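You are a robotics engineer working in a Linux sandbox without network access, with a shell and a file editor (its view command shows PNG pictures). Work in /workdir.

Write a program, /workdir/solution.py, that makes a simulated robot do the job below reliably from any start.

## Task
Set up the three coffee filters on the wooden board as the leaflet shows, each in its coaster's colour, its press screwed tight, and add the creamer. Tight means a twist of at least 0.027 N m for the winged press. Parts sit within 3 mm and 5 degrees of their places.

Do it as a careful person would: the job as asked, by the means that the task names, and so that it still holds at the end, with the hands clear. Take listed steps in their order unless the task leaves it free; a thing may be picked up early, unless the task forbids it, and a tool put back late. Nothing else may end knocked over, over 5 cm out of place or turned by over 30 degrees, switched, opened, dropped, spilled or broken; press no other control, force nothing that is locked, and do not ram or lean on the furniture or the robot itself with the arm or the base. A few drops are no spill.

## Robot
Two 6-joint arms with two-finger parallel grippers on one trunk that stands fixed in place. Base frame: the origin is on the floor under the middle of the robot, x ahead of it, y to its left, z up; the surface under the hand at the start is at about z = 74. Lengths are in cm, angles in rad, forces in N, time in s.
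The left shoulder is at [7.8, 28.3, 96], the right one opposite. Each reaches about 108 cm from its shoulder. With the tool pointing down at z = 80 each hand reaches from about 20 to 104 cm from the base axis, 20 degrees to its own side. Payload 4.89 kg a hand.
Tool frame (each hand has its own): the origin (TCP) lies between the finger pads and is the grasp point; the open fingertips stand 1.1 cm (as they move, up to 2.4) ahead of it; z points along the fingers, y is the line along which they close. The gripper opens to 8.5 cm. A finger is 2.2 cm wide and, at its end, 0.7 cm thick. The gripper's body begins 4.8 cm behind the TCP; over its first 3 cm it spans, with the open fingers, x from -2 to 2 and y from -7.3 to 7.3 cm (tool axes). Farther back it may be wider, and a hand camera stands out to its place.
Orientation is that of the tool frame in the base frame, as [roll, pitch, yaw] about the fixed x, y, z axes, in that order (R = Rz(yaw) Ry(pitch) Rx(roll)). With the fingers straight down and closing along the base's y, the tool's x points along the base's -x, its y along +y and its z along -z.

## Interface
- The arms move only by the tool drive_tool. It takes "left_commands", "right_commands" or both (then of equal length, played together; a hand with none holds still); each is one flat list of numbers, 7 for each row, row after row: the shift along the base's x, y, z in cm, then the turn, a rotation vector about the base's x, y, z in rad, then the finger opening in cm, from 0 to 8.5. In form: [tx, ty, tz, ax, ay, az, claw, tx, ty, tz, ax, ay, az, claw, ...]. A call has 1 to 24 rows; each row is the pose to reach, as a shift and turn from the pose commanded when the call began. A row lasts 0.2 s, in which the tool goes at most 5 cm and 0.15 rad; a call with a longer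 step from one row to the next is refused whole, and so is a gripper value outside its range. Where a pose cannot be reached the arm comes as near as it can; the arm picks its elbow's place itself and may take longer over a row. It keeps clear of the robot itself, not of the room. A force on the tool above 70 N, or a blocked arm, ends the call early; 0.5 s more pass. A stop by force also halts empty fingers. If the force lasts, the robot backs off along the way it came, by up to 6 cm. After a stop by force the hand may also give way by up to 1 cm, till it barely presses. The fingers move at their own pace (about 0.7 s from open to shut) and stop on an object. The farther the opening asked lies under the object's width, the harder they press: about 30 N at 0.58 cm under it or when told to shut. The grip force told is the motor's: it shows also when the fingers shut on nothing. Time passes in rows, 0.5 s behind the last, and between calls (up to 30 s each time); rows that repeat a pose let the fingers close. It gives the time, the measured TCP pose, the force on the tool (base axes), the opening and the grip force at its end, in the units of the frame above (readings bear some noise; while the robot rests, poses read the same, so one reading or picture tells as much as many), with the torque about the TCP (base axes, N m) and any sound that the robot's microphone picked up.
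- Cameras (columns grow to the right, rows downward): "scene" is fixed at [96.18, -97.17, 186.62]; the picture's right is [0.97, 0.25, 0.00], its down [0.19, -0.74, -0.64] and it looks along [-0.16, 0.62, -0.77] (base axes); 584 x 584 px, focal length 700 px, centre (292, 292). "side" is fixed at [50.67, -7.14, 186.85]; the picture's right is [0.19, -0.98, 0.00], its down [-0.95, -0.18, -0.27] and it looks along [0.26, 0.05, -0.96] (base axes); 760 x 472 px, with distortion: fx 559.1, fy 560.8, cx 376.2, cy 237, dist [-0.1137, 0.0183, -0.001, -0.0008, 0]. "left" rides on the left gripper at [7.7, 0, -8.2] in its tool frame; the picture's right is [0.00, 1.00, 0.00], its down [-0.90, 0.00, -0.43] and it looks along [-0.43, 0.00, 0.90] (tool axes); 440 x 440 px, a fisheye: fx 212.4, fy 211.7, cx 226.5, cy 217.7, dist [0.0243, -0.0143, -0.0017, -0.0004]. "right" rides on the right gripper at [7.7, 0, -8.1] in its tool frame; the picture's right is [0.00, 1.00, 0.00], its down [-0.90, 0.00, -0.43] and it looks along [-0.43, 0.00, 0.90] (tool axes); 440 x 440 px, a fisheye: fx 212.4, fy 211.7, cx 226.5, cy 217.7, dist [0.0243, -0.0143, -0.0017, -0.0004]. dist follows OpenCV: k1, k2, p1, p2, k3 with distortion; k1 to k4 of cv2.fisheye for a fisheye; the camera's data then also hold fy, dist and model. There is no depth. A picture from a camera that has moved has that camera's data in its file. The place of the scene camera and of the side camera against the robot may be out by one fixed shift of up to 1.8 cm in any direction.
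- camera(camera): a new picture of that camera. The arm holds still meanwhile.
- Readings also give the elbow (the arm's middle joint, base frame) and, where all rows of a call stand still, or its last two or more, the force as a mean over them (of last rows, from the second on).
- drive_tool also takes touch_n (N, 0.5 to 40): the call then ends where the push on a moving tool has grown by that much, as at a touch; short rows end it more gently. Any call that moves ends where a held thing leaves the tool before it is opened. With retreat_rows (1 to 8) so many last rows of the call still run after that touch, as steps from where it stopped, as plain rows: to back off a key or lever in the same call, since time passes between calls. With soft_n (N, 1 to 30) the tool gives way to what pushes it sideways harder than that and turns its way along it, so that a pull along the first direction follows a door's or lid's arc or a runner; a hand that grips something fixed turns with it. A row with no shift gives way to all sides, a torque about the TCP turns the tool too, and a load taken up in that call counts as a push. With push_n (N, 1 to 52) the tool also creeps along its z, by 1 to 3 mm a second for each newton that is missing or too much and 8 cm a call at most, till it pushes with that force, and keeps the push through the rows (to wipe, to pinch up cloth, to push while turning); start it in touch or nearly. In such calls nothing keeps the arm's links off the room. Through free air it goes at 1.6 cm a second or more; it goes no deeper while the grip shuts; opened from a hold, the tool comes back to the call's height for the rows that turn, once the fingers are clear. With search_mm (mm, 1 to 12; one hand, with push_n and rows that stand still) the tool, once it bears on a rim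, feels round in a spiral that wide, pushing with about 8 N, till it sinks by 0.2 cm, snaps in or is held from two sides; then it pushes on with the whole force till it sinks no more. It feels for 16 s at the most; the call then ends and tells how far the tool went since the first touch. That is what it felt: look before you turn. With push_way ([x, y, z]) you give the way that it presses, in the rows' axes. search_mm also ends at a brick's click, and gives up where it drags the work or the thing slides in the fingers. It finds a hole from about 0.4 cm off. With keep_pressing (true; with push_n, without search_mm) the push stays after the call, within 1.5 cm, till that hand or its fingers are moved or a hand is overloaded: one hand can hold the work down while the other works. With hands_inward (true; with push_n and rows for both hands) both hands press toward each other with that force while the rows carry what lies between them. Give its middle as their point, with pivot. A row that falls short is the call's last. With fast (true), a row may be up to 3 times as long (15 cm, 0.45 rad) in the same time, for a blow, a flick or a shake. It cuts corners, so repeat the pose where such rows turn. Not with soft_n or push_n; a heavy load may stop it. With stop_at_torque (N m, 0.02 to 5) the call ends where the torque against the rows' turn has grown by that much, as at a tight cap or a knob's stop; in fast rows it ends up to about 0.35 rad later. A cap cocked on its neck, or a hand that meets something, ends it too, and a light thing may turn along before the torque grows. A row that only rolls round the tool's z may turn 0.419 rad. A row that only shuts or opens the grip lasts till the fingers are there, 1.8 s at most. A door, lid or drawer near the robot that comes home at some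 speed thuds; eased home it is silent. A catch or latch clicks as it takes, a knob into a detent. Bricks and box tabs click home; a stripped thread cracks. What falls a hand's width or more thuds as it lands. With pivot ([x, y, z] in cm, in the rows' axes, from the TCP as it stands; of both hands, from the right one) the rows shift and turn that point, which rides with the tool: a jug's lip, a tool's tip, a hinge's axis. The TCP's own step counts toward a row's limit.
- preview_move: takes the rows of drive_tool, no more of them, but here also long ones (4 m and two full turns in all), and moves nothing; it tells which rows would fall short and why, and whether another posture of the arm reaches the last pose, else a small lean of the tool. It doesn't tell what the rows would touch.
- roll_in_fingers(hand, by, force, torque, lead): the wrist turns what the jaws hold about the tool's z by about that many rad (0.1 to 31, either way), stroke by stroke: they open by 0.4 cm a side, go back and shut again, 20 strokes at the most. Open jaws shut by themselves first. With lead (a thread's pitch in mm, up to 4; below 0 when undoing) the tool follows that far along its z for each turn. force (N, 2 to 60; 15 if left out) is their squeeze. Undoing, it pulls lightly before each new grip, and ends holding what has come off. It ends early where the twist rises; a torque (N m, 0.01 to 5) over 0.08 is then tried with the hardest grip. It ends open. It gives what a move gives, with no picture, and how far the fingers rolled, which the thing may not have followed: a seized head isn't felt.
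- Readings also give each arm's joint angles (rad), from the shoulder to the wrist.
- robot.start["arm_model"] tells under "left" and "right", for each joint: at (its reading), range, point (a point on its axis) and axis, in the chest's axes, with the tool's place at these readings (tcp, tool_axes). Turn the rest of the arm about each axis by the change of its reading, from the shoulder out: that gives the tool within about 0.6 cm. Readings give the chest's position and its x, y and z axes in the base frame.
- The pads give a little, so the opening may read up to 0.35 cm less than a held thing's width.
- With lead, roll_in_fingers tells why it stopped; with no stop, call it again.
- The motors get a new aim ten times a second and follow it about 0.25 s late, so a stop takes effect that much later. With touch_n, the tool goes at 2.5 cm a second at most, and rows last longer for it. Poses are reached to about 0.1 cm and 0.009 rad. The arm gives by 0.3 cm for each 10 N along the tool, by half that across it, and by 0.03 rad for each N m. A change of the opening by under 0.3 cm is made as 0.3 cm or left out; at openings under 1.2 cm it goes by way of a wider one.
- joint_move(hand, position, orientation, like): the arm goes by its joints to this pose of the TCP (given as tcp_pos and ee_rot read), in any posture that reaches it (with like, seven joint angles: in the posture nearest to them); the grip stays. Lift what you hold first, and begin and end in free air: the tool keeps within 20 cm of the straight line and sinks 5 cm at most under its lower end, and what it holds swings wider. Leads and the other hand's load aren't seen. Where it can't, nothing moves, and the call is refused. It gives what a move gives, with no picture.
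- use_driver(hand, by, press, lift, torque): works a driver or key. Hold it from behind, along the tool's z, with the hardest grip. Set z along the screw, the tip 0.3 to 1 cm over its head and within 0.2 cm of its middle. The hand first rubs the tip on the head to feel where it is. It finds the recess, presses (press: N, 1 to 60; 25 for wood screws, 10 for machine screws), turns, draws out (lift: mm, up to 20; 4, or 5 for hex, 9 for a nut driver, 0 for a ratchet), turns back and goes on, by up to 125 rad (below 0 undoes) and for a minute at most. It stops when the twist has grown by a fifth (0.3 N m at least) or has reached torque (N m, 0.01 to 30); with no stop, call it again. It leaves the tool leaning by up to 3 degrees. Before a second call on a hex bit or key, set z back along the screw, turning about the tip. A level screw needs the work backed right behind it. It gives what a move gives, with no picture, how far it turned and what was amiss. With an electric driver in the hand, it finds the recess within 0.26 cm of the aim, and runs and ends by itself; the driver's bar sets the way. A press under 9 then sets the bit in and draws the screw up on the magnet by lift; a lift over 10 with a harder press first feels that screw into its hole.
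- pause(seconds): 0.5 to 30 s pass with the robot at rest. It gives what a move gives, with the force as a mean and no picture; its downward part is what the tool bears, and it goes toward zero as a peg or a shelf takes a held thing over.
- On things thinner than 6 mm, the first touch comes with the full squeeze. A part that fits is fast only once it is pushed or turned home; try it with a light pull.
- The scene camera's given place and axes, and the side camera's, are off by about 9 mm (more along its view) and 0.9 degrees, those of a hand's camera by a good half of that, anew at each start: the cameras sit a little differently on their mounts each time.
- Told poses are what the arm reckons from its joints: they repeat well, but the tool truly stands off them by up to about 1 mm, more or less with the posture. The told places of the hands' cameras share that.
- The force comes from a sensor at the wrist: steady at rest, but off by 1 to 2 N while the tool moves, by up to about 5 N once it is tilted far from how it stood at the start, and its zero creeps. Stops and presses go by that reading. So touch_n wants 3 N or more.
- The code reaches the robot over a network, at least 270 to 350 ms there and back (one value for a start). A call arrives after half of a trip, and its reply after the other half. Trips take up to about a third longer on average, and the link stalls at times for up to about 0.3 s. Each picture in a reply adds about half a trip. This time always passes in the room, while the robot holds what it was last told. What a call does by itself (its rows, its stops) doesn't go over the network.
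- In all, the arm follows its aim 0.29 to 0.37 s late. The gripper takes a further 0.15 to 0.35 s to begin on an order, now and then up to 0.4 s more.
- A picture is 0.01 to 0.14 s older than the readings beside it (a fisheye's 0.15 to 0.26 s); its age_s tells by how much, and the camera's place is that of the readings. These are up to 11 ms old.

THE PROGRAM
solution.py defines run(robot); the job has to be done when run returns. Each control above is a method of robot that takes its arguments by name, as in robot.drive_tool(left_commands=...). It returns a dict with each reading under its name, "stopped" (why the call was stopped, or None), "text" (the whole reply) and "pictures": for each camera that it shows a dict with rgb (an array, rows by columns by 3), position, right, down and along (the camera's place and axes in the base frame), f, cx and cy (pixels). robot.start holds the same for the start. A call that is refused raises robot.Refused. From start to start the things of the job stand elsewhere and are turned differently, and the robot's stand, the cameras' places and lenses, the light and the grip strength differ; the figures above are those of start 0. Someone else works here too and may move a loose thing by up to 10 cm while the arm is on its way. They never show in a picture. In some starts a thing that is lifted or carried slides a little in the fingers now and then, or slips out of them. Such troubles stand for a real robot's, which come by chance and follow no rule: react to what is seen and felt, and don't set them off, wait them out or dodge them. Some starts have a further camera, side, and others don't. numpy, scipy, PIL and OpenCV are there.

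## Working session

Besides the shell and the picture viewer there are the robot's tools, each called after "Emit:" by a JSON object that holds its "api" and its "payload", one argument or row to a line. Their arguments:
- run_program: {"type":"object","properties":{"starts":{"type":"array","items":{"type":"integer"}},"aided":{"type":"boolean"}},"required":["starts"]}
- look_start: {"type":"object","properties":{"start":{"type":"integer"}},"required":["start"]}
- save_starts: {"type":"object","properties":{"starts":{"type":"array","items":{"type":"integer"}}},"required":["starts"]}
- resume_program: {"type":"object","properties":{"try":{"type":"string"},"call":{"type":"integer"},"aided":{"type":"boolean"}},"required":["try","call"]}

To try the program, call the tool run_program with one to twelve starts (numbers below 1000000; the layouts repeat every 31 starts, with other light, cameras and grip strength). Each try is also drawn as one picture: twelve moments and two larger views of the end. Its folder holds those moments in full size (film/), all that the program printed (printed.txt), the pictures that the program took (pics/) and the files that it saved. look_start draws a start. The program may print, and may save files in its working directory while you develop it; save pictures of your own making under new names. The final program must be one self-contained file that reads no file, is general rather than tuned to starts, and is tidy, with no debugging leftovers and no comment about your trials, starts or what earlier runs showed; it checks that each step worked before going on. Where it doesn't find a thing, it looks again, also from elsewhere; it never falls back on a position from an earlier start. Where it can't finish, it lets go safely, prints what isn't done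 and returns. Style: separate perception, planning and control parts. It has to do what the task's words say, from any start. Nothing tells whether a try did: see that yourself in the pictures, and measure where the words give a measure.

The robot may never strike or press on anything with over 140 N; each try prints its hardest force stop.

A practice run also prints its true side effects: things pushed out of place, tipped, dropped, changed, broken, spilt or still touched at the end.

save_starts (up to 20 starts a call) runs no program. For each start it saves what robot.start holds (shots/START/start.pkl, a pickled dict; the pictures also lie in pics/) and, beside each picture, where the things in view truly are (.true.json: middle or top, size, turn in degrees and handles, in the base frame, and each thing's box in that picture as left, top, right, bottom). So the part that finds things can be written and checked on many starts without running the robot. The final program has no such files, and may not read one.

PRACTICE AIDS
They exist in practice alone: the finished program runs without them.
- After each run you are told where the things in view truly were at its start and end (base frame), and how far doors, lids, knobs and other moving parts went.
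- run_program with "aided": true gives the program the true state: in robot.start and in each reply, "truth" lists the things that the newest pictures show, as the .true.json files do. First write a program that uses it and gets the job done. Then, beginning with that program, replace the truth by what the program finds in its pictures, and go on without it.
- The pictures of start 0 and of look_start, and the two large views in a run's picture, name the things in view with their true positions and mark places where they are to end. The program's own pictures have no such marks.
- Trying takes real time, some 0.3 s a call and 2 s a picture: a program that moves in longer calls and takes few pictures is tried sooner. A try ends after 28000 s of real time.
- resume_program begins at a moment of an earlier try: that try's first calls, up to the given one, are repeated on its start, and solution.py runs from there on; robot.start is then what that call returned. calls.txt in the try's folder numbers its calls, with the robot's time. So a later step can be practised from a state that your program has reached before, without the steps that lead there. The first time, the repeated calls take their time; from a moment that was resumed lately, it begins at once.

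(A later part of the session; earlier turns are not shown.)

```bash
cd /workdir && cat src/s4_job.py
```

```text
from s1_perception import *  # build: drop
from s3_control import *  # build: drop

# ============================================================================
# The job
# ============================================================================

# Views of the coasters that show how a hand camera sits: slant, and heading from the arm's own.
CALIBRATION_VIEWS = ((0, 0), (0, 75), (35, 30), (35, -35), (0, -75))
# Points of the table, from the middle coaster, that each hand looks at to find the parts.
SURVEY_POINTS = {"left": ((-12, 16), (-8, 40), (18, 40), (14, 14)),
                 "right": ((14, -14), (22, -42), (-8, -45), (-12, -18))}
# How far beside its place a part is aimed, try after try, while it catches on a rim.
AIMS = np.vstack([np.zeros((2, 3)), circle(0.15, 0, 6)[[0, 3, 1, 4, 2, 5]]])
TRIES = 6
OFF_CENTRE = 0.16               # how far a stack may seem to stand off its coaster
TIGHT_TWIST = 0.027 + 0.033     # N m; what is asked for, and a margin for the sensor's error
PUSH, HARD_PUSH = 14.0, 22.0    # N; the push on a press keeps its cup from turning along too soon


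class Moved(Trouble):
    """A part is not where the plan had it, but somewhere near the point."""

    def __init__(self, message, point):
        super().__init__(message)
        self.point = point


class Job:
    def __init__(self, robot):
        self.rig, self.world = Rig(robot), World()
        self.planner = Planner(self.world)
        self.mounts = {side: np.eye(4) for side in SIDES}
        self.loads = dict.fromkeys(SIDES)
        self.busy = "right"
        self.stacks = {colour: [] for colour in (*COLOURS, "grey")}
        self.tight = set()
        self.vacated = []

    # ---- moving and looking ------------------------------------------------

    def use(self, side):
        """Makes this hand the one that works; the other one leaves the table."""
        other = SIDES[1 - SIDES.index(side)]
        if np.linalg.norm((self.rig.frame(other) - self.planner.park(other))[:3]) > 1.0:
            self.go(other, self.planner.park(other))
        self.busy = side

    def go(self, side, goal):
        load = self.loads[side]
        way = self.planner.route(side, self.rig.frame(side), goal, max(self.rig.width(side), self.rig.opening[side]),
                                 load, self.rig.frame(SIDES[1 - SIDES.index(side)]), 1 if load is None else 3)
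        if way is None:
            raise Trouble("there is no clear way")
        self.rig.follow(side, way, 1.0 if load is None else 0.7)

    def look(self, side):
        pieces = []
        for hand in SIDES:
            frame, load = self.rig.frame(hand), self.loads[hand]
            own = hand_pieces(self.rig.width(hand))
            pieces += [(carry(frame, piece.centres), piece.radius) for piece in (own[:-3] if hand == side else own)]
            arm = ARMS[hand].solve(frame[None])[2][0]
            pieces += [(centre[None], radius + 0.5) for centre, radius in zip(arm, Arm.RADII)]
            if load is not None:
                load.part.frame = frame @ load.frame
        return Picture(self.rig.photograph(side), pieces, self.mounts[side], self.world)

    def look_at(self, side, point, distance, slant=0.0, direction=None):
        self.planner.wary = True
        try:
            self.use(side)
            views = self.planner.viewpoints(side, point, distance, self.rig.frame(side), slant, direction)
            if not views:
                raise Trouble("there is no place to look from")
            self.go(side, views[0])
        finally:
            self.planner.wary = False
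        self.rig.open_to(side, 8.5)
        return self.look(side)

    def circle_round(self, point, distance, count):
        """Yields views of a point, one from above and the others from different sides."""
        side = self.busy if abs(point[1]) < 25 else SIDES[int(point[1] < 0)]
        own = heading(point[:2] - Arm.BASE[:2] * [1, ARMS[side].sign])
        for slant, direction in ((12, None), (35, own + 45 * DEG), (35, own - 45 * DEG))[:count]:
            yield self.look_at(side, point, distance, slant * DEG, direction)

    # ---- getting to know the table -----------------------------------------

    def find_board(self):
        for side in SIDES:
            start = self.rig.frame(side)
            self.rig.shift_to(side, tool_frame(min(start[0, 3], 60), np.clip(start[1, 3], -25, 25), 103), 1.0)
        self.rig.shift_to("left", self.planner.park("left"), 1.0)
        for x, y, angle in ((70, -5, 0), (68, -5, 40), (74, -15, 0), (62, 5, 20)):
            self.rig.shift_to("right", tool_frame(x, y, 100, angle * DEG), 1.0)
            found = find_coasters(self.look("right"))
            if found:
                self.world.board, self.world.colours = found
                return
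        raise Trouble("the board with its coasters is not to be seen")

    def survey(self, side, distance=34, slant=0.0):
        return [self.look_at(side, (self.world.board @ shift(*point))[:3, 3], distance, slant)
                for point in SURVEY_POINTS[side]]

    def get_bearings(self):
        """Finds the board, how the hand cameras sit, the leaflet and the parts."""
        world = self.world
        if world.board is None:
            self.find_board()
        row = carry(world.board, np.array([[0, -3.5, BOARD_HEIGHT + COASTER_HEIGHT]]))[0]
        views = {}
        for side in SIDES[::-1]:
            own = -25 * ARMS[side].sign
            views[side] = [self.look_at(side, row, 24, slant * DEG, (own + angle) * DEG)
                           for slant, angle in CALIBRATION_VIEWS] + self.survey(side)
        board, mounts, support = calibrate(views, world.board)
        if support < SURE:
            raise Trouble("the coasters do not show where the cameras sit")
        world.board, self.mounts = board, mounts

        def interpreted():
            for side in SIDES:
                for picture in views[side]:
                    picture.interpret(self.mounts[side], world)
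            return views["left"] + views["right"]

        world.leaflet = find_leaflet(interpreted(), world.board)
        world.parts = []
        world.parts += find_parts(interpreted(), world, ALL_PARTS)
        self.search()

    def search(self, near=None):
        """Looks for the parts that are missing: near a point first, then all over the table."""
        world, pictures = self.world, []
        rounds = [partial(self.circle_round, np.append(near[:2], TABLE), 32, 2)] if near is not None else []
        rounds += [partial(self.survey, side, distance, slant * DEG) for distance, slant in ((34, 0), (28, 30))
                   for side in sorted(SIDES, key=lambda side: side != self.busy)]
        for take_pictures in rounds:
            if not world.missing():
                break
            for picture in take_pictures():
                self.forget_gone(picture)
                pictures.append(picture)
            for part in find_parts(pictures, world, world.missing(), fallen=True):
                close = list(self.circle_round(part.middle, 24, 3))
                world.parts += find_parts(close, world, world.missing(), fallen=True)

    def forget_gone(self, picture):
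        """Forgets the loose parts that the picture no longer shows at their places, and returns them.

        A part that was twice found again at the very place where it was missed is only hard to see.
        """
        parts = self.world.parts
        gone = [part for part in parts if not part.placed and part.on_table and is_gone(picture, part, parts)
                and sum(np.linalg.norm(part.middle - place) < 0.5 for place in self.vacated) < 2]
        for part in gone:
            print(f"the {part} is no longer where it was")
            self.vacated.append(part.middle)
            self.world.forget(part)
        return gone

    # ---- taking and putting ------------------------------------------------

    def grasp(self, transfer):
        rig, (part, side, grip) = self.rig, transfer[:3]
        self.use(side)
        if rig.opening[side] < opening_for(grip.width):
            rig.open_to(side, opening_for(grip.width))
        self.go(side, backed_off(grip.frame))
        picture = self.look(side)
        if gone := self.forget_gone(picture):
            raise Moved("the table has changed", gone[0].middle)
        target = self.regrip(picture, part, grip.frame, 1.0)
        rig.open_to(side, opening_for(grip.width))
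        rig.shift_to(side, backed_off(target, 5.0))
        try:
            if rig.feel_to(side, target):
                raise Trouble(f"the fingers touched something on their way to the {part}")
            target = self.regrip(self.look(side), part, target, 0.5)
            if np.linalg.norm((target - rig.frame(side))[:3, 3]) > 0.15:
                rig.feel_to(side, target, 0.1)
            rig.close_on(side, grip.width)
        except Trouble as trouble:
            rig.shift_to(side, backed_off(rig.frame(side)))
            self.world.forget(part)
            self.planner.misses[part.kind, grip.width] += 1
            raise Moved(str(trouble), part.middle) from trouble
        back = inverse(rig.frame(side))
        self.loads[side] = Load(part, shift(y=-(back @ target)[1, 3]) @ back @ part.frame)

    def pick(self, transfer):
        self.grasp(transfer)
        self.rig.shift_to(transfer.side, lift_of(transfer.part) @ self.rig.frame(transfer.side), 0.3)

    def regrip(self, picture, part, tool, limit):
        """The tool frame of a grip, moved with the part to where the picture shows it."""
        middle, bearing = part.middle, part.bearing
        frame = find_again(picture, part, self.world.parts)
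        if frame is not None:
            part.frame = frame
        turned = wrap(part.bearing - bearing, np.pi) * (part.lying or part.kind is PRESS)
        if frame is None or np.linalg.norm(part.middle - middle) > limit or abs(turned) > 20 * DEG:
            self.world.forget(part)
            raise Moved(f"the {part} is not where it was", part.middle)
        return shift(*part.middle) @ turn(Z * turned) @ shift(*-middle) @ tool

    def held_frame(self, side):
        return self.rig.frame(side) @ self.loads[side].frame

    def measure_load(self, side, picture):
        part, tool = self.loads[side].part, self.rig.frame(side)
        frame = fit_in_hand(picture, tool, part, self.world.parts)
        if frame is not None:
            part.frame = frame
            self.loads[side] = Load(part, inverse(tool) @ frame)

    def tool_at(self, side, goal):
        """The best tool frame that has the held part at the goal."""
        options = self.planner.placings(side, self.loads[side], self.rig.width(side), goal, self.rig.frame(side))
        if not options:
            raise Trouble("the hand cannot reach the place as it holds the part")
        return options[0][1]

    def aim(self, side, goal, bearer):
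        """Looks at how the part sits in the hand, and at its bearer. Returns the goal as it then stands."""
        view = hover_of(self.loads[side].part.kind, goal) @ self.tool_at(side, goal)
        if bearer is not None:
            rim = carry(bearer.frame, circle(2.6, bearer.kind.height, 16))
            view = self.planner.sight_of(side, view, self.rig.width(side), self.loads[side], rim)
        self.go(side, view)
        picture = self.look(side)
        self.measure_load(side, picture)
        if bearer is None:
            return goal
        self.locate([picture], bearer)
        return goal._replace(spot=shift(*(bearer.frame - goal.spot)[:2, 3]) @ goal.spot)

    def bring(self, side, goal, bearer=None):
        """Lowers the held part onto the goal until it bears. Returns the frame that the part has there."""
        rig = self.rig
        for offset in AIMS:
            aimed = self.aim(side, goal, bearer)
            tool, load = shift(*offset) @ self.tool_at(side, aimed), self.loads[side]
            hover = hover_of(load.part.kind, goal) @ tool
            self.go(side, hover)
            stages = self.planner.lowering(side, load, rig.width(side), tool, goal)
            if not any(rig.feel_to(side, stage, 0.22 if index else 0.45, 3.0) for index, stage in enumerate(stages)):
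                raise Trouble("nothing bore the part where it should stand")
            home = (tool @ load.frame)[2, 3] + (0.35 if bearer and load.part.kind not in (PRESS, LID) else 0.75)
            if bearer and load.part.kind in (GLASS, CREAMER):
                self.work_in(side, home)
            if self.held_frame(side)[2, 3] <= home and angle_between(tool, rig.frame(side)) < 4 * DEG:
                return shift(*-offset) @ tool @ load.frame
            rig.shift_to(side, hover, 0.3)
        raise Trouble("the part does not go into its place")

    def work_in(self, side, height):
        """Feels a part that has caught on a rim, or on the post in a cup, down until its foot is that low."""
        for _ in range(3):
            if self.held_frame(side)[2, 3] > height:
                self.rig.feel_for_hole(side)

    def locate(self, pictures, part):
        """Corrects where a coaster or a set-up part stands."""
        frame, fit = fit_on_stack(pictures, part, self.world.parts)
        if fit.support < 0.3:
            raise Trouble(f"the {part} is not to be seen at its place")
        part.frame = shift(*(frame - part.frame)[:2, 3]) @ part.frame

    def release(self, side, frame):
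        self.loads[side].part.frame = frame
        self.loads[side] = None
        self.rig.open_to(side, min(8.5, self.rig.width(side) + 1.4))
        self.rig.shift_to(side, backed_off(self.rig.frame(side), APPROACH - 1), 0.4)

    def put_aside(self, side, goal):
        part = self.loads[side].part
        self.release(side, self.bring(side, goal))
        if tilt_of(part.frame) > 5 * DEG:
            self.world.forget(part)
            self.search(part.middle)

    def fetch(self, kind, colour):
        """Gets a part for the step into a hand, moving it or its neighbours first if need be. Returns the hand."""
        goal = self.goal_for(kind, colour)
        for _ in range(6):
            if not self.world.loose(kind, colour):
                self.search()
            parts = self.world.loose(kind, colour)
            if not parts:
                raise Trouble("no such part is to be seen")
            direct = [transfer for part in parts if (transfer := self.planner.transfer(part, [goal], self.busy))]
            try:
                if direct:
                    best = min(direct, key=lambda transfer: transfer.cost)
                    self.pick(best)
                    return best.side
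                self.make_room(parts)
            except Moved as change:
                print(change)
                self.search(change.point)
        raise Trouble("the part could not be brought within reach")

    def make_room(self, parts):
        """Moves one of the parts to a free spot or, if none can be taken, a neighbour that is in the way."""
        planner = self.planner
        transfer = planner.staging(parts, self.busy) or planner.staging(planner.blockers(parts, self.busy)[::-1], self.busy)
        if transfer is None:
            for part in parts:
                self.world.forget(part)
            raise Trouble("no hand can take the part where it seems to be")
        self.pick(transfer)
        self.put_aside(transfer.side, transfer.goal)

    def clear_away(self, part):
        point = part.middle
        self.make_room([part])
        self.inspect(point, 8)

    # ---- checking the stacks -----------------------------------------------

    def seat_of(self, kind, colour):
        return self.world.coaster(colour) @ shift(z=kind.seat)

    def goal_for(self, kind, colour):
        return Goal(self.seat_of(kind, colour), all_round(UPRIGHT), kind.sink, tuple(self.stacks[colour]))

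    def next_kind(self, colour):
        kinds = (CREAMER,) if colour == "grey" else STACK
        return next(iter(kinds[len(self.stacks[colour]):]), None)

    def add(self, part, colour):
        part.placed = True
        self.stacks[colour].append(part)

    def find_on_stack(self, part, colour, pictures):
        """Where the pictures show a part on top of a stack, and the share of its outline that they bear out."""
        frame, fit = (fit_in_cup(pictures, part, self.stacks[colour][2]) if part.kind is PRESS
                      else fit_on_stack(pictures, part, self.world.parts, loose=True))
        others = [other for other in self.world.parts if other is not part]
        return frame, fit.support * shows_colour(pictures, Part(part.kind, part.colour, frame), others)

    def sits(self, part, colour, pictures, sure=SURE):
        frame, support = self.find_on_stack(part, colour, pictures)
        return support >= sure and sits_right(part.kind, inverse(self.seat_of(part.kind, colour)) @ frame)

    def confirm(self, colour, pictures):
        """Whether the pictures show the top part of a stack sitting right.

        If not, the part counts as loose again where it is seen, or else as missing.
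        """
        part = self.stacks[colour][-1]
        if self.sits(part, colour, pictures):
            return True
        part.frame, support = self.find_on_stack(part, colour, pictures)
        if support < 0.5:
            self.world.forget(part)
        self.stacks[colour].pop().placed = False
        if part.kind is PRESS:
            self.tight.discard(colour)
        return False

    def views_of(self, colour):
        stack = self.stacks[colour]
        height = stack[-1].middle[2] - TABLE + 2.0 if stack else BOARD_HEIGHT + COASTER_HEIGHT
        return list(self.circle_round((self.world.coaster(colour) @ shift(z=height))[:3, 3], 23, 3))

    def adopt(self, colour, pictures):
        """Whether the stack's next part was missing and has dropped into its place; it then counts as set up."""
        kind = self.next_kind(colour)
        for tint in {colour, "grey"}:
            if (kind, tint) in self.world.missing():
                part = Part(kind, tint, self.seat_of(kind, colour))
                if self.sits(part, colour, pictures, 0.55):
                    self.world.parts.append(part)
                    self.add(part, colour)
                    return True
        return False

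    def inspect(self, point, within):
        """Brings up to date what is known of the stacks so near to the point, and of the missing parts."""
        world = self.world
        views = {colour: self.views_of(colour) for colour in self.stacks
                 if np.linalg.norm(world.coaster(colour)[:2, 3] - point[:2]) < within}
        for colour, pictures in views.items():
            while self.adopt(colour, pictures):
                print(f"the {self.stacks[colour][-1]} is in its place")
        self.search(point)
        for colour, pictures in views.items():
            while self.stacks[colour] and not world.lies_on(colour) and not self.confirm(colour, pictures):
                print(f"the top of the {colour} stack is not as it should be")
                self.search(world.coaster(colour)[:3, 3])

    # ---- the steps ---------------------------------------------------------

    def set_up(self, kind, colour):
        stack = self.stacks[colour]
        side = self.fetch(kind, colour)
        part = self.loads[side].part
        place = self.bring(side, self.goal_for(kind, colour), stack[:3][-1] if stack else self.world.ring(colour))
        self.add(part, colour)
        if kind is PRESS:
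            self.work_in(side, TABLE + (THREAD_START + PRESS.seat) / 2)
        self.release(side, self.centre(side, colour) if kind is LID else place)
        if kind is LID:
            self.true_up(colour)
        elif kind is not PRESS and not self.sits(part, colour, [self.look(side)]):
            self.check_top(colour)

    def check_top(self, colour):
        """Makes sure from several sides that the top part of a stack sits right. Returns the pictures."""
        pictures = self.views_of(colour)
        if not self.confirm(colour, pictures):
            raise Trouble("it does not sit right")
        return pictures

    def centre(self, side, colour):
        """Takes up the play in a stack by drawing its lid over the middle of the coaster. Returns the lid's frame."""
        error = (self.world.coaster(colour) - self.held_frame(side))[:2, 3]
        self.rig.feel_to(side, shift(*error, 0.1) @ self.rig.frame(side), 0.1)
        return shift(*self.held_frame(side)[:2, 3], TABLE + LID.seat)

    def true_up(self, colour):
        """Measures how far a finished stack stands off its coaster, and centres it anew while that is too far."""
        stack = self.stacks[colour]
        cup, _, lid = stack[2:]
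        for tries_left in (2, 1, 0):
            pictures = self.check_top(colour)
            for part in (cup, lid):
                self.locate(pictures, part)
            error = np.linalg.norm(((cup.middle + lid.middle) / 2 - self.world.coaster(colour)[:3, 3])[:2])
            print("SCREW off", round(error, 2))  # debug
            transfer = error > OFF_CENTRE and tries_left and self.planner.transfer(lid, [self.goal_for(LID, colour)])
            if not transfer:
                return
            stack.pop().placed = False
            self.grasp(transfer)
            self.add(lid, colour)
            self.release(transfer.side, self.centre(transfer.side, colour))

    def tighten(self, colour):
        """Screws a press down until its cup turns along against more than the twist asked for."""
        rig, stack = self.rig, self.stacks[colour]
        cup, press = stack[2:4]
        point = (self.world.coaster(colour) @ shift(z=THREAD_START + PRESS.band[0] + fingertip(PRESS.width)))[:3, 3]
        side, span = self.planner.screwing(point, stack, self.busy)
        self.use(side)
        self.go(side, Winder(rig, side, point, span, press.bearing).frame(3.2))
        rig.open_to(side, Winder.OPENING)
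        picture = self.look(side)
        self.locate([picture], cup)
        press.frame = shift(*(cup.frame - press.frame)[:2, 3]) @ press.frame
        frame, fit = fit_in_cup([picture], press, cup)
        if fit.support < SURE or not sits_right(PRESS, inverse(self.seat_of(PRESS, colour)) @ frame):
            raise Trouble("the press is not to be seen upright in its cup")
        winder = Winder(rig, side, point, span, heading(frame[:, 0]))
        try:
            winder.take_hold()
            self.screw_down(winder, cup)
            self.tight.add(colour)
            self.align(winder, cup)
            winder.ease_off()
        finally:
            winder.let_go()
            press.frame = shift(*point[:2], TABLE + THREAD_END) @ turn(Z * winder.angle)

    def knobs(self, side, cup):
        cup.frame = fit_knobs(self.look(side), cup, self.world.parts)
        return cup.bearing

    def screw_down(self, winder, cup):
        """Winds on until the cup follows the press, and does so against the twist asked for."""
        winder.wind(4.5 * np.pi, PUSH)
        push, followed, before = PUSH, False, self.knobs(winder.side, cup)
        for _ in range(16):
            tight = followed and winder.meets_twist(TIGHT_TWIST, push)
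            if followed and not tight:
                push = HARD_PUSH
            winder.wind(np.pi / 2, push)
            after = self.knobs(winder.side, cup)
            print("SCREW", round(wrap(before - after, np.pi) / DEG), tight, push)  # debug
            followed, before = abs(wrap(before - after, np.pi)) > 65 * DEG, after
            if tight and followed:
                return
        raise Trouble("the press does not get tight")

    def align(self, winder, cup):
        """Turns the tight press on, and its cup with it, until the knobs point along the board."""
        for _ in range(5):
            error = (cup.bearing - heading(self.world.board[:, 1])) % np.pi
            if abs(wrap(error, np.pi)) < 2 * DEG:
                return
            winder.wind(error - 12 * DEG if error > 30 * DEG else error, PUSH)
            self.knobs(winder.side, cup)

    def steps(self):
        """The next step of each stack that is not finished, in the leaflet's order; first, what is in the way."""
        todo = [Step(-1, f"taking the {part} off the board", partial(self.clear_away, part))
                for part in self.world.parts if not part.placed and not part.on_table]
        for colour in self.world.colours[:2] + ("grey",) + self.world.colours[2:]:
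            kind = self.next_kind(colour)
            if kind is LID and colour not in self.tight:
                todo.append(Step(STACK.index(PRESS), f"screwing the {colour} filter's press tight",
                                 partial(self.tighten, colour)))
            elif kind is CREAMER:
                todo.append(Step(0, "the creamer", partial(self.set_up, kind, colour)))
            elif kind is not None:
                todo.append(Step(STACK.index(kind), f"the {kind.name} of the {colour} filter",
                                 partial(self.set_up, kind, colour)))
        return sorted(todo, key=lambda step: step.level)

    # ---- coping with trouble -----------------------------------------------

    def recover(self):
        """After a trouble: an empty hand, clear of everything, and the table near it known again."""
        rig, side = self.rig, self.busy
        point = rig.frame(side)[:3, 3]
        self.free_hand(side)
        if rig.frame(side)[2, 3] < TABLE + 22:
            rig.shift_to(side, self.planner.retreat(side, rig.frame(side), rig.width(side)), 0.4)
        if not self.world.missing():
            self.forget_gone(next(self.circle_round(np.append(point[:2], TABLE), 28, 1)))
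        self.inspect(point, 12)

    def free_hand(self, side):
        """Puts down what the hand holds; what it has lost counts as missing."""
        for way in (self.put_away, self.put_away, self.put_straight_down):
            if self.loads[side] is not None and self.rig.held[side] is not None:
                self.attempt("putting a part down", partial(way, side))
        if self.loads[side] is not None:
            self.world.forget(self.loads[side].part)
            self.loads[side] = None
            self.rig.open_to(side, min(8.5, self.rig.opening[side] + 1.6))

    def put_away(self, side):
        rig, part = self.rig, self.loads[side].part
        rig.feel_to(side, shift(z=part.kind.sink + 1.2) @ rig.frame(side))
        self.measure_load(side, self.look(side))
        goal = self.planner.way_out(side, self.loads[side], rig.width(side), rig.frame(side))
        if goal is None:
            raise Trouble("there is no free spot within reach")
        self.put_aside(side, goal)

    def put_straight_down(self, side):
        rig = self.rig
        rig.feel_to(side, shift(z=TABLE - rig.frame(side)[2, 3]) @ rig.frame(side))
        part = self.loads[side].part
        self.world.forget(part)
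        self.release(side, part.frame)

    @staticmethod
    def attempt(name, action, tries=1):
        """Whether the action worked. No fault may end the job while a hand still holds something."""
        for _ in range(tries):
            try:
                action()
                return True
            except Exception as trouble:
                print(f"trouble with {name}: {trouble}")
                _fault(trouble)  # debug
        return False

    def work(self):
        """Does the steps, then checks the stacks and mends what is amiss."""
        failures = Counter()
        for _ in range(3):
            while todo := [step for step in self.steps() if failures[step.name] < TRIES]:
                if self.attempt(todo[0].name, todo[0].action):
                    print("done:", todo[0].name)
                else:
                    failures[todo[0].name] += 1
                    self.attempt("clearing up", self.recover, 3)
            before = [step.name for step in self.steps()]
            self.attempt("checking the stacks", partial(self.inspect, self.world.board[:3, 3], np.inf), 2)
            if [step.name for step in self.steps()] == before:
                return

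    def do(self):
        if not self.attempt("finding the things", self.get_bearings, 3):
            print("NOT DONE: the whole job")
            return
        self.work()
        for side in SIDES:
            self.attempt("moving the hands clear", partial(self.use, side), 2)
        for step in self.steps():
            print(f"NOT DONE: {step.name}, and what comes after it there")


Step = namedtuple("Step", "level name action")


def run(robot):
    Job(robot).do()
```

```bash
cd /workdir && cat src/s3_control.py && cat src/s2_planning.py
```

```text
from s2_planning import *  # build: drop

# ============================================================================
# Control
# ============================================================================

ROW_SHIFT, ROW_TURN, MOST_ROWS = 4.5, 0.13, 23


class Slipped(Trouble):
    """The fingers no longer hold the part."""


class Rig:
    """The robot's hands and hand cameras, with a check after every move."""

    def __init__(self, robot):
        self.robot, self.state = robot, robot.start
        self.opening = {side: min(8.5, self.width(side)) for side in SIDES}
        self.held = dict.fromkeys(SIDES)

    def frame(self, side):
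        frame = shift(*self.state[f"{side}_tcp_pos"])
        frame[:3, :3] = Rotation.from_euler("xyz", self.state[f"{side}_ee_rot"]).as_matrix()
        return frame

    def width(self, side):
        return self.state[f"{side}_grip_width"]

    def force(self, side):
        return np.array(self.state[f"{side}_force"])

    def twist(self, side):  # debug
        return self.state[f"{side}_torque"][2]  # debug

    def photograph(self, side):
        return self.robot.camera(camera=side)["pictures"][side]

    def drive(self, side, frames, **options):
        """One call through the tool frames. Tells whether it ended at a touch, twist or search asked for."""
        start = self.frame(side)
        frames = np.array(frames)
        rows = np.column_stack([frames[:, :3, 3] - start[:3, 3],
                                Rotation.from_matrix(frames[:, :3, :3] @ start[:3, :3].T).as_rotvec(),
                                np.full(len(frames), self.opening[side])])
        try:
            self.state = self.robot.drive_tool(**{f"{side}_commands": rows.ravel().tolist()}, **options)
        except self.robot.Refused as refusal:
            raise Trouble(f"a move was refused: {refusal}") from refusal
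        stopped = self.state["stopped"] or ""
        if self.held[side] is not None and ("left the tool" in stopped or not self.holds(side, self.held[side])):
            self.held[side] = None
            raise Slipped("it slipped out of the fingers")
        if stopped and "asked" not in stopped and "search_mm" not in options:
            raise Trouble(stopped)
        return bool(stopped)

    def holds(self, side, width):
        """Whether the fingers press on something about that thick, short of the opening asked."""
        return self.state[f"{side}_grip_force"] > 8 and self.width(side) > self.opening[side] + min(0.25, width / 4)

    def follow(self, side, poses, pace=1.0):
        """Goes through the poses in free air, easing in and out of each leg."""
        calls = [[]]
        for a, b in zip(poses, poses[1:]):
            steps = max(np.linalg.norm(b[:3] - a[:3]) / ROW_SHIFT, np.linalg.norm(b[3:] - a[3:]) / ROW_TURN) / pace
            if steps < 0.01:
                continue
            legs = np.linspace(a, b, int(steps / (MOST_ROWS - 4)) + 2)
            count = int(steps / (len(legs) - 1)) + 3
            speeds = np.minimum(np.minimum(np.arange(count), np.arange(count)[::-1]) * 0.4 + 0.35, 1)
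            while speeds.max() / speeds.sum() * steps / (len(legs) - 1) > 1:
                speeds = np.insert(speeds, count // 2, 1.0)
            for first, last in zip(legs, legs[1:]):
                if len(calls[-1]) + len(speeds) > MOST_ROWS:
                    calls.append([])
                calls[-1] += list(first + np.cumsum(speeds)[:, None] / speeds.sum() * (last - first))
        for rows in filter(None, calls):
            self.drive(side, tool_frames(np.array(rows + rows[-1:])))
            asked, reached = tool_frames(rows[-1])[0], self.frame(side)
            if np.linalg.norm((reached - asked)[:3, 3]) > 0.8 or angle_between(asked, reached) > 4 * DEG:
                raise Trouble("the arm fell short of a pose")

    def shift_to(self, side, goal, pace=0.6):
        """A straight move in free air."""
        self.follow(side, ARMS[side].poses(np.array([self.frame(side), goal])), pace)

    def feel_to(self, side, goal, step=0.45, touch=4.0):
        """A slow straight move that ends at a touch. Tells whether it did."""
        a, b = ARMS[side].poses(np.array([self.frame(side), goal]))
        rows = densify(np.array([a, b]), step, 0.03)[1:]
        for first in range(0, len(rows), MOST_ROWS):
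            if self.drive(side, tool_frames(rows[first:first + MOST_ROWS]), touch_n=touch):
                return True
        return False

    def feel_for_hole(self, side):
        """Circles with a light push downwards until what the hand holds sinks in."""
        self.drive(side, [self.frame(side)], push_n=4, search_mm=3, push_way=[0, 0, -1])

    def open_to(self, side, opening):
        self.held[side] = None
        if abs(opening - self.opening[side]) > 0.01:
            self.opening[side] = opening
            self.drive(side, [self.frame(side)])

    def close_on(self, side, width):
        """Shuts the fingers on something that thick, or raises."""
        self.open_to(side, max(0.0, width - 0.8))
        if not self.holds(side, width) or abs(self.width(side) - width) > 0.5:
            found = self.width(side)
            self.open_to(side, opening_for(max(width, found)))
            raise Trouble(f"the fingers shut to {found:.1f} cm, not to {width:.1f} cm")
        self.held[side] = width

    def spin(self, side, angle, rise=0.0, step=0.36, **options):
        """Turns the upright tool about its axis, after a rise if one is given. Tells whether it was stopped."""
        start = shift(z=rise) @ self.frame(side)
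        turns = [start @ turn(-Z * share) for share in np.linspace(0, angle, int(abs(angle) / step) + 2)[1:]]
        return self.drive(side, [start] * (3 if rise else 0) + turns + turns[-1:], **options)


class Winder:
    """Turns an upright wing clockwise, and takes hold of it anew when the wrist runs out of travel."""

    OPENING, RISE = 1.8, 2.8
    GIVE = 0.05     # cm that the arm yields to each newton of push

    def __init__(self, rig, side, point, span, wing):
        """point: where the TCP holds the wing; span: the headings open to the tool; wing: the wing's heading."""
        self.rig, self.side, self.point = rig, side, point
        self.low, self.high = span
        self.angle = self.high - (self.high - wing) % np.pi
        self.push = 0.0

    def frame(self, rise=0.0):
        return shift(z=rise) @ tool_frame(*self.point, self.angle)

    def take_hold(self):
        self.rig.shift_to(self.side, self.frame(1.7))
        if self.rig.feel_to(self.side, self.frame(), 0.35):
            raise Trouble("the fingers did not get round the wing")
        self.rig.close_on(self.side, PRESS.width)

    def ease_off(self):
        """Takes the push off, which lets the arm, and with it the work, spring back onto the axis."""
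        self.rig.drive(self.side, [shift(z=self.GIVE * self.push) @ self.rig.frame(self.side)] * 3)
        self.push = 0.0

    def let_go(self, back=0.0):
        self.rig.open_to(self.side, self.OPENING)
        self.rig.spin(self.side, back, self.RISE)
        self.angle += back

    def make_way(self, amount):
        if self.angle - amount < self.low and self.angle + np.pi <= self.high:
            self.let_go(np.pi)
            self.take_hold()

    def wind(self, amount, push):
        """Turns the wing while pushing it down."""
        while amount > 0.01:
            self.make_way(amount)
            stroke = min(amount, self.angle - self.low, np.pi)
            self.rig.spin(self.side, -stroke, push_n=push)
            self.angle, self.push, amount = self.angle - stroke, push, amount - stroke

    def meets_twist(self, twist, push):
        """Whether a short, slow turn meets that twist, in N m."""
        rig, amount = self.rig, 12 * DEG
        self.make_way(amount)
        rig.drive(self.side, [rig.frame(self.side)] * 5, push_n=push)
        met = rig.spin(self.side, -amount, step=0.06, push_n=push, stop_at_torque=twist)
        self.angle, self.push = ARMS[self.side].poses(rig.frame(self.side)[None])[0, 3], 0.0 if met else push
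        return met
from s0_model import *  # build: drop

# ============================================================================
# Planning
# ============================================================================

HEADINGS = np.arange(0, 360, 15) * DEG
LEANS = np.array([0, 15, -15, 25, -25, 35, -35, 42, -42, 49, -49, 56, -56, 63, -63]) * DEG
ROOMY = 2.0             # a gap from which more room is no better
TIGHT = 0.25            # the least gap that a pose may have
PAD_OVER_TABLE = 0.25
APPROACH = 7.0          # how far from a grip the hand looks, and withdraws to
CAMERA, CAMERA_AXIS = np.array([7.7, 0.0, -8.15]), np.array([-0.43, 0.0, 0.9])

OVER_KNOBS = (4.3, 5.5)
WING_WIDTH = 2.2
# Where a fallen part can be taken: from its foot or its top, the band as seen from there, its width.
FALLEN_HOLDS = {GLASS: [(False, GLASS.band, GLASS.width), (True, (4.8, 7.5), 5.25)],
                CREAMER: [(False, CREAMER.band, CREAMER.width), (True, (1.6, 2.75), 4.45)],
                PLATE: [(True, (1.25, 1.87), 4.8)],
                CUP: [(False, OVER_KNOBS, CUP.width), (True, (3.0, 5.5), CUP.width)],
                LID: [(False, (-0.5, 0.85), 5.76), (True, (2.6, 3.9), 5.76)]}
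# The same for a hollow part that is pinched by its wall.
WALL_HOLDS = {GLASS: (False, (6.2, 7.5), 0.5), CUP: (False, OVER_KNOBS, 0.5), LID: (True, (3.05, 3.9), 0.55)}
# Holds on a lying press: where along it, how thick it is there, how far past its axis the fingertips go, the
# tool's turn from its axis, leans and rolls in degrees, how far the hold may be raised, and how poor it is.
Hold = namedtuple("Hold", "along width depth across leans rolls slack cost")
PRESS_HOLDS = [Hold(2.6, 0.96, 1.0, 0, range(-60, 21, 10), (0, 15, -15, 28, -28), 0.5, 0.6),
               Hold(0.1, 4.3, 1.0, 0, range(10, 61, 10), (0, 15, -15), 0.4, 2.0),
               Hold(0.1, 0.2, -0.85, 90, range(-70, 71, 10), (0, 12, -12), 0.0, 3.0),
               Hold(2.6, 5.2, 1.0, 90, range(-60, 61, 10), (0,), 1.2, 2.0)]
# Tilts, in degrees, from which flat parts drop back onto their feet.
DROPS_UPRIGHT = {LID: (25, 42), PLATE: (56, 68, 80)}

# How a lid goes onto its cup: its low side is hooked over the rim and kept against it while it is levelled.
# Each stage gives how far that side is out from the cup and above its place there, and the tilt.
HINGING = ((0.6, 1.2, 17 * DEG), (0.6, 0.0, 17 * DEG), (-0.08, 0.0, 17 * DEG), (-0.32, 0.0, 0.0), (0.0, -1.0, 0.0))

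# A part in the hand: its frame is in the tool frame, or None once it is let go.
Load = namedtuple("Load", "part frame")
# A way to take a part. A "firm" one is good enough to set the part up with.
Grip = namedtuple("Grip", "frame width cost firm")
# Where a part goes: the spot, the ways it may lie there, how far it sinks, and the parts that bear it.
Goal = namedtuple("Goal", "spot rests sink bearers")
Transfer = namedtuple("Transfer", "part side grip goal cost")


def opening_for(width):
    return min(8.5, width + 2.0)


def backed_off(frames, distance=APPROACH):
    """Tool frames withdrawn between straight up and straight back."""
    frames = np.array(frames)
    frames[..., :3, 3] += distance * unit(Z - frames[..., :3, 2])
    return frames


def lift_of(part):
    """The rise that frees a part from what it is on."""
    return shift(z=max(3.0, part.kind.sag + 0.8) + (0.0 if part.on_table else part.kind.sink))


def hover_of(kind, goal):
    """The rise from a goal at which a part stays clear of it, even if it slides in the fingers."""
    return shift(z=goal.sink + kind.sag + 0.6)


def over_floor(frame, width, part):
    """The tool frame, raised as far as its pads need to stay off what the part lies on, and by how much."""
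    pads = np.vstack([piece.centres for opening in (width, opening_for(width))
                      for piece in hand_pieces(opening) if piece.radius == 0])
    floor = TABLE if part.on_table else TABLE + max(part.floor, BOARD_HEIGHT) + 0.1
    rise = max(0.0, floor + PAD_OVER_TABLE - carry(frame, pads)[:, 2].min())
    return shift(z=rise) @ frame, rise


def band_grip(lean, band, width):
    """The tool frame, in a part's, that centres the pads on a band of it."""
    low, high = band
    frame = tool_frame(0, 0, 0, 0, lean)
    pad = carry(frame, np.array(list(itertools.product(
        np.linspace(-1.1, 1.1, 23), [0], fingertip(width) - np.linspace(0, 3.75, 38)))))
    lowest = pad[:, 2].min()
    middle = pad[pad[:, 2] <= lowest + high - low, 0].mean()
    return shift(-middle, 0, low - lowest) @ frame


def upright_grips(part):
    kind = part.kind
    for lean in LEANS:
        cost = (lean / (40 * DEG)) ** 2 * (2 if kind in (PLATE, LID) else 1) + 0.3 * (lean < 0)
        grip, over_knobs = (band_grip(lean, band, kind.width) for band in (kind.band, OVER_KNOBS))
        for angle in (0, np.pi) if kind is PRESS else HEADINGS:
            if kind is CUP and abs(wrap(angle, np.pi)) > 31 * DEG:
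                yield Grip(part.frame @ turn(Z * angle) @ over_knobs, kind.width, cost + 1.5, True)
            else:
                yield Grip(part.frame @ turn(Z * angle) @ grip, kind.width, cost,
                           kind is not PRESS or abs(lean) < 30 * DEG)


def round_grips(part, hold, angles, leans, aside=0.0):
    """Those grips on a band of a part that come from above, with the fingers closing about level."""
    from_foot, band, width = hold
    end = shift(z=part.kind.height) @ turn(X * np.pi) if from_foot else UPRIGHT
    for lean in leans:
        local = end @ shift(y=aside) @ band_grip(lean, band, width)
        for grip in (part.frame @ turn(Z * angle) @ local for angle in angles):
            if grip[2, 2] < -np.cos(66 * DEG) and abs(grip[2, 1]) < 0.5 and over_floor(grip, width, part)[1] == 0:
                yield Grip(grip, width, 8 * grip[2, 1] ** 2 + 4.0 * (aside != 0), False)


def fallen_grips(part):
    """Across a part that lies on its side or upside down."""
    level = heading(part.frame[2, :2])
    angles = [level + flip + aside * DEG for flip in (0, np.pi) for aside in (0, 15, -15)] if part.lying else HEADINGS
    leans = [*LEANS, *np.array([70, -70, 80, -80, 90, -90]) * DEG]
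    for hold in FALLEN_HOLDS[part.kind]:
        yield from round_grips(part, hold, angles, leans)


def wall_grips(part):
    """With one finger inside a hollow part, where there is no room for both round it."""
    hold = WALL_HOLDS[part.kind]
    radius = part.kind.solids[0].r1 - hold[2] / 2
    for aside in (radius, -radius):
        yield from round_grips(part, hold, HEADINGS, LEANS[:-2], aside)


def end_grips(part):
    """By the two ends of a part that lies on its side."""
    length = part.kind.height
    level = shift(*part.middle) @ turn(Z * part.bearing)
    for lean, across in itertools.product(LEANS[:7], (90 * DEG, -90 * DEG)):
        grip = level @ tool_frame(0, 0, 0, across, lean) @ shift(z=0.8 - fingertip(length))
        yield Grip(grip, length, 3.0 + (lean / (40 * DEG)) ** 2, False)
< truncated lines 312-479 >
...        if touch is not None and part in touch:
                close &= ~near
            if close.any():
                sizes = np.broadcast_to(radii, close.shape)[close]
                gap[close] = np.minimum(gap[close], part.distances(centres[close]) - sizes)
        result[usable] = np.min([gap.min(1), own, mutual], axis=0)
        return result

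    @staticmethod
    def between(centres, radii, others, other_radii):
        distance = np.linalg.norm(centres[:, :, None] - others[:, None], axis=-1)
        return (distance - radii[:, None] - other_radii).min((1, 2))

    def stroke_costs(self, side, starts, ends, width, load=None, touch=None):
        """How crowded and stretched straight moves without a turn are; infinite where they cannot be made."""
        least = np.full(len(starts), np.inf)
        for share in (0.0, 1.0, 0.33, 0.67):
            open_ = least > TIGHT
            if open_.any():
                frames = starts[open_] + share * (ends[open_] - starts[open_])
                least[open_] = np.minimum(least[open_], self.gaps(side, frames, width, load, touch))
        margin = np.minimum(ARMS[side].solve(starts)[0], ARMS[side].solve(ends)[0])
        return np.where(least > TIGHT, 5 * crowding(least) + np.maximum(1 - margin / 0.25, 0), np.inf)

    def hazards(self, frames, load):
        """How much harm the load would do if it fell at each tool frame: more from high up, and on other things."""
        kind = load.part.kind
        middles = (frames @ load.frame @ shift(z=kind.height / 2))[:, :3, 3]
        beside = [np.linalg.norm((middles - part.middle)[:, :2], axis=1) - part.kind.radius
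                  for part in self.world.parts if part is not load.part]
        beside.append(beside_board(carry(inverse(self.world.board), middles)))
        return (middles[:, 2] - TABLE) / 8 + 2 * np.clip(1 - (np.min(beside, axis=0) - kind.radius) / 3, 0, 2)

    def route(self, side, start, goal, width, load=None, other=None, rounds=1):
        """Poses to pass through from one tool frame to another in free air, or None.

        A hand that starts too near to something has to get away from it and stay away.
        rounds: in how many rounds, at the least, ways are tried.
        """
        a, b = ARMS[side].poses(np.array([start, goal]))
        slack = max(0.07, 0.03 - ARMS[side].solve(start[None])[0][0])
        up = np.eye(6)[2]
        rises = (0, 3, 7, 12, 18)
        ways = [np.array([a, a + first * up, b + last * up, b]) for first in rises for last in rises]
        best, best_cost = None, np.inf
        for done in range(4):
            if best is not None and done >= rounds:
                break
            for cost, way in sorted(((self.effort(way, load), way) for way in ways), key=lambda entry: entry[0]):
                if cost >= best_cost:
                    break
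                gaps = self.gaps(side, tool_frames(densify(way)), width, load, other=other, slack=slack)
                cost += 25 * crowding(gaps).sum()
                needed = np.clip(np.maximum.accumulate(gaps) - 0.15, -9.0, TIGHT - 0.1)
                if (gaps >= needed).all() and cost < best_cost:
                    best, best_cost = way, cost
            ways = [self.detour(side, a, b) if best is None else self.sidestep(a, b) for _ in range(40)]
        return best

    def effort(self, way, load):
        """The length of a way, in which the stretches count more where a load had better not fall."""
        poses = densify(way)
        steps = travel(poses[:-1], poses[1:])
        return steps.sum() + (0.0 if load is None else steps @ self.hazards(tool_frames(poses[1:]), load))

    def sidestep(self, a, b):
        """A way with a random bend to the side, low down."""
        via = a + self.random.uniform(0.3, 1.0) * (b - a)
        via[:2] += self.random.normal(0, 0.3 * np.linalg.norm((b - a)[:2]), 2)
        via[2] = min(a[2], b[2]) + self.random.uniform(0.5, 3.0)
        rise = np.eye(6)[2]
        climb = max(b[2] - via[2], 0.0) * self.random.choice([0.0, 0.6, 1.0])
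        return np.array([a, a + rise, via, via + climb * rise, b + self.random.choice([0, 2]) * rise, b])

    def detour(self, side, a, b):
        """A way with a random bend towards the free air in front of the robot."""
        via = a + self.random.uniform() * (b - a)
        via[:3] += self.random.uniform(0, 1) * (np.array([58, 12 * ARMS[side].sign, 102]) - via[:3])
        via[:3] += self.random.normal(0, 5, 3)
        first, last = self.random.choice([0, 3, 7, 12], 2)
        return np.array([a, a + first * np.eye(6)[2], via, b + last * np.eye(6)[2], b])

    def retreat(self, side, start, width):
        """The roomiest of the tool frames that lie a straight withdrawal away."""
        ends = np.array([backed_off(start), shift(z=APPROACH) @ start, start @ shift(z=-APPROACH), start])
        return ends[np.minimum(self.gaps(side, ends, width, slack=0.07), ROOMY).argmax()]

    def viewpoints(self, side, point, distance, start, slant=0.0, direction=None):
        """Tool frames whose camera has the point in clear view from that far, the best first.

        slant: the wished angle of the view from the vertical; direction: its wished heading.
        """
        sight = np.array([-np.sin(14 * DEG), 0, np.cos(14 * DEG)])
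        frames = tool_frames(np.array([(0, 0, 0, angle, lean, 0) for angle in HEADINGS
                                       for lean in np.arange(-50, 51, 10) * DEG]))
        frames[:, :3, 3] = point - carry(frames, (CAMERA + distance * sight)[None])[:, 0]
        looks = frames[:, :3, :3] @ sight
        poses = ARMS[side].poses(frames)
        cost = (np.abs(np.arccos(-looks[:, 2]) - slant) / (15 * DEG)
                + travel(ARMS[side].poses(start[None]), poses) / 40)
        if direction is not None:
            cost += np.abs(wrap(poses[:, 3] - direction)) / (15 * DEG)
        gaps = self.gaps(side, frames, 8.5)
        cost = np.where(gaps > 1.5, cost + 3 * crowding(gaps / 2), np.inf)
        return [frames[i] for i in np.argsort(cost) if np.isfinite(cost[i])]

    def placings(self, side, load, width, goal, start):
        """Costs and tool frames for putting a held part down at a goal, the best first."""
        frames = goal.spot @ np.array(goal.rests) @ inverse(load.frame)
        frames = frames[(frames[:, 2, 2] < -np.cos(72 * DEG)) & (np.abs(frames[:, 2, 1]) < 0.55)]
        if not len(frames):
            return []
        cost = (self.stroke_costs(side, frames, hover_of(load.part.kind, goal) @ frames, width, load, goal.bearers)
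                + self.stroke_costs(side, frames, backed_off(frames), opening_for(width), Load(load.part, None),
                                    goal.bearers))
        poses = ARMS[side].poses(frames)
        cost += travel(ARMS[side].poses(start[None]), poses) / 80 + (poses[:, 4] / (80 * DEG)) ** 2
        return [(cost[i], frames[i]) for i in np.argsort(cost) if np.isfinite(cost[i])]

    def pickings(self, side, part, grips):
        """Costs of taking a part with each of the grips, the best first."""
        options, touch = [], (part, *self.world.below(part))
        for width in {grip.width for grip in grips}:
            alike = [grip for grip in grips if grip.width == width]
            frames = np.array([grip.frame for grip in alike])
            cost = self.stroke_costs(side, frames, backed_off(frames), opening_for(width), None, touch)
            fit = np.isfinite(cost)
            if fit.any():
                cost[fit] += self.stroke_costs(side, frames[fit], lift_of(part) @ frames[fit], width, None, touch)
            cost += np.abs(ARMS[side].poses(frames)[:, 3]) / 5 + 1.5 * self.misses[part.kind, width]
            options += [(more + grip.cost, grip) for more, grip in zip(cost, alike) if np.isfinite(more)]
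        return sorted(options, key=lambda option: option[0])

    def transfer(self, part, goals, busy=None, firm=True):
        """The best hand and grip for taking a part to one of the goals, or None.

        busy: the hand that is out already, and so a little better to use.
        """
        grips = [grip for grip in grips_for(part) if grip.firm or not firm]
        options = sorted(((cost + 0.4 * (side != busy), side, grip) for side in SIDES
                          for cost, grip in self.pickings(side, part, grips)), key=lambda option: option[0])
        found = []
        for cost, side, grip in options[:80]:
            if found and cost + 0.5 > min(transfer.cost for transfer, _ in found):
                break
            load = Load(part, inverse(grip.frame) @ part.frame)
            for goal in goals:
                found += [(Transfer(part, side, grip, goal, cost + more), frame)
                          for more, frame in self.placings(side, load, grip.width, goal, grip.frame)[:1]]
        for transfer, frame in sorted(found, key=lambda entry: entry[0].cost)[:4]:
            side, grip = transfer.side, transfer.grip
            load = Load(part, inverse(grip.frame) @ part.frame)
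            hover = hover_of(part.kind, transfer.goal) @ frame
            if (self.route(side, self.park(side), backed_off(grip.frame), 8.5) is not None
                    and self.route(side, lift_of(part) @ grip.frame, hover, grip.width, load) is not None):
                return transfer
        return None

    def lowering(self, side, load, width, tool, goal):
        """Tool frames that lead from the hover to beyond a goal; tool: the one that has the part at the goal."""
        if load.part.kind is LID and goal.bearers:
            ways = [hinging(tool, load, heading(tool[:, 0]) + flip) for flip in (0, np.pi)]
            costs = [self.stroke_costs(side, way[:1], way[1:2], width, load, goal.bearers)[0] for way in ways]
            if np.isfinite(min(costs)):
                return ways[np.argmin(costs)]
        return [shift(z=goal.sink + 0.6) @ tool, shift(z=-1.4) @ tool]

    def free_spots(self, part):
        """Clear places on the table in front of the board, nearest to the part first."""
        spots = []
        for x, y in itertools.product((-20, -14), range(-36, 31, 6)):
            spot = self.world.board @ shift(x, y)
            room = min((np.linalg.norm(other.middle[:2] - spot[:2, 3]) - other.kind.radius
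                        for other in self.world.parts if other is not part), default=99.0)
            if room > part.kind.radius + 3.0:
                spots.append((np.linalg.norm(spot[:2, 3] - part.middle[:2]) + abs(y) - 3 * min(room, 12), spot))
        return [spot for _, spot in sorted(spots, key=lambda entry: entry[0])]

    def sight_of(self, side, hover, width, load, rim):
        """A tool frame near the hover from which the camera sees a rim past the held part."""
        offsets = np.vstack([circle(radius, up, 12) for radius in (4, 6.5, 9) for up in (1.5, 4, 7)])
        frames = np.array([shift(*offset) @ hover for offset in offsets])
        pieces = hand_pieces(width)[:-3]
        held = carry(load.frame, load.part.kind.corners[::2])
        centres = np.vstack([piece.centres for piece in pieces] + [held, (held + held.mean(0)) / 2])
        radii = np.concatenate([np.full(len(piece.centres), piece.radius) for piece in pieces] + [np.zeros(2 * len(held))])
        reach = np.linalg.norm(centres - CAMERA, axis=1)
        rays = carry(inverse(frames), rim) - CAMERA
        hidden = (unit(rays) @ unit(centres - CAMERA).T > np.sqrt(1 - ((radii + 0.8) / reach) ** 2)).any(-1)
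        seen = (~hidden & (unit(rays) @ CAMERA_AXIS > np.cos(47 * DEG))).mean(1)
        way = carry(frames, CAMERA[None])[:, 0] - rim.mean(0)
        slant = np.arccos(unit(way)[:, 2])
        gaps = self.gaps(side, frames, width, load)
        cost = (8 * (1 - seen) + (slant / (40 * DEG)) ** 2 + np.linalg.norm(way, axis=1) / 10
                + np.linalg.norm(offsets, axis=1) / 10 + 3 * crowding(gaps))
        return frames[np.where(gaps > 0.6, cost, np.inf).argmin()] if gaps.max() > 0.6 else hover

    def staging(self, parts, busy):
        """A transfer of one of the parts to a free spot in front, from where it is easier to set up; or None."""
        choices = [(rank, part, rests) for part in parts for rank, rests in enumerate(ways_to_lay(part))]
        for _, part, rests in sorted(choices, key=lambda choice: choice[0]):
            spots = self.free_spots(part)
            for some in (spots[:3], spots[3:9]):
                if transfer := self.transfer(part, [Goal(spot, rests, 0.0, ()) for spot in some], busy, firm=False):
                    return transfer
        return None

    def blockers(self, parts, busy):
        """The fewest of the nearest loose neighbours without which one of the parts could be staged."""
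        everything = self.world.parts
        neighbours = sorted((other for other in everything if not other.placed and other not in parts),
                            key=lambda other: min(np.linalg.norm(other.middle - part.middle) for part in parts))
        try:
            for count in range(1, 5):
                self.world.parts = [other for other in everything if other not in neighbours[:count]]
                if self.staging(parts, busy):
                    return neighbours[:count]
        finally:
            self.world.parts = everything
        return []

    def way_out(self, side, load, width, start):
        """A goal at which the hand can put down what it holds, if need be just as it holds it; or None."""
        part = load.part
        as_held = all_round(resting(part.kind, shift(*-part.frame[:3, 3]) @ part.frame))
        ways = [all_round(UPRIGHT)] + ([all_round(tipped(PRESS, 101.5, roll)) for roll in (0, 180)] * (part.kind is PRESS))
        for rests, spot in itertools.product(ways + [as_held], self.free_spots(part)):
            goal = Goal(spot, rests, 0.0, ())
            if self.placings(side, load, width, goal, start):
                return goal
        return None

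    def screwing(self, top, bearers, busy):
        """The hand that can turn farthest about the vertical over a point, and the headings that it may have."""
        options = []
        for side in SIDES:
            poses = ARMS[side].poses(np.array([tool_frame(*top, angle) for angle in np.arange(0, 360, 5) * DEG]))
            poses = poses[np.argsort(poses[:, 3])]
            frames = tool_frames(poses)
            cost = self.stroke_costs(side, frames, shift(z=3.0) @ frames, 2.0, None, bearers)
            for usable, run in itertools.groupby(range(len(poses)), key=lambda index: np.isfinite(cost[index])):
                run = list(run)
                span = poses[run[0], 3], poses[run[-1], 3]
                if usable and span[1] - span[0] > 200 * DEG:
                    options.append((np.median(cost[run]) - (span[1] - span[0]) + 0.2 * (side != busy), side, span))
        if not options:
            raise Trouble("no hand can turn the press")
        return min(options)[1:]
```

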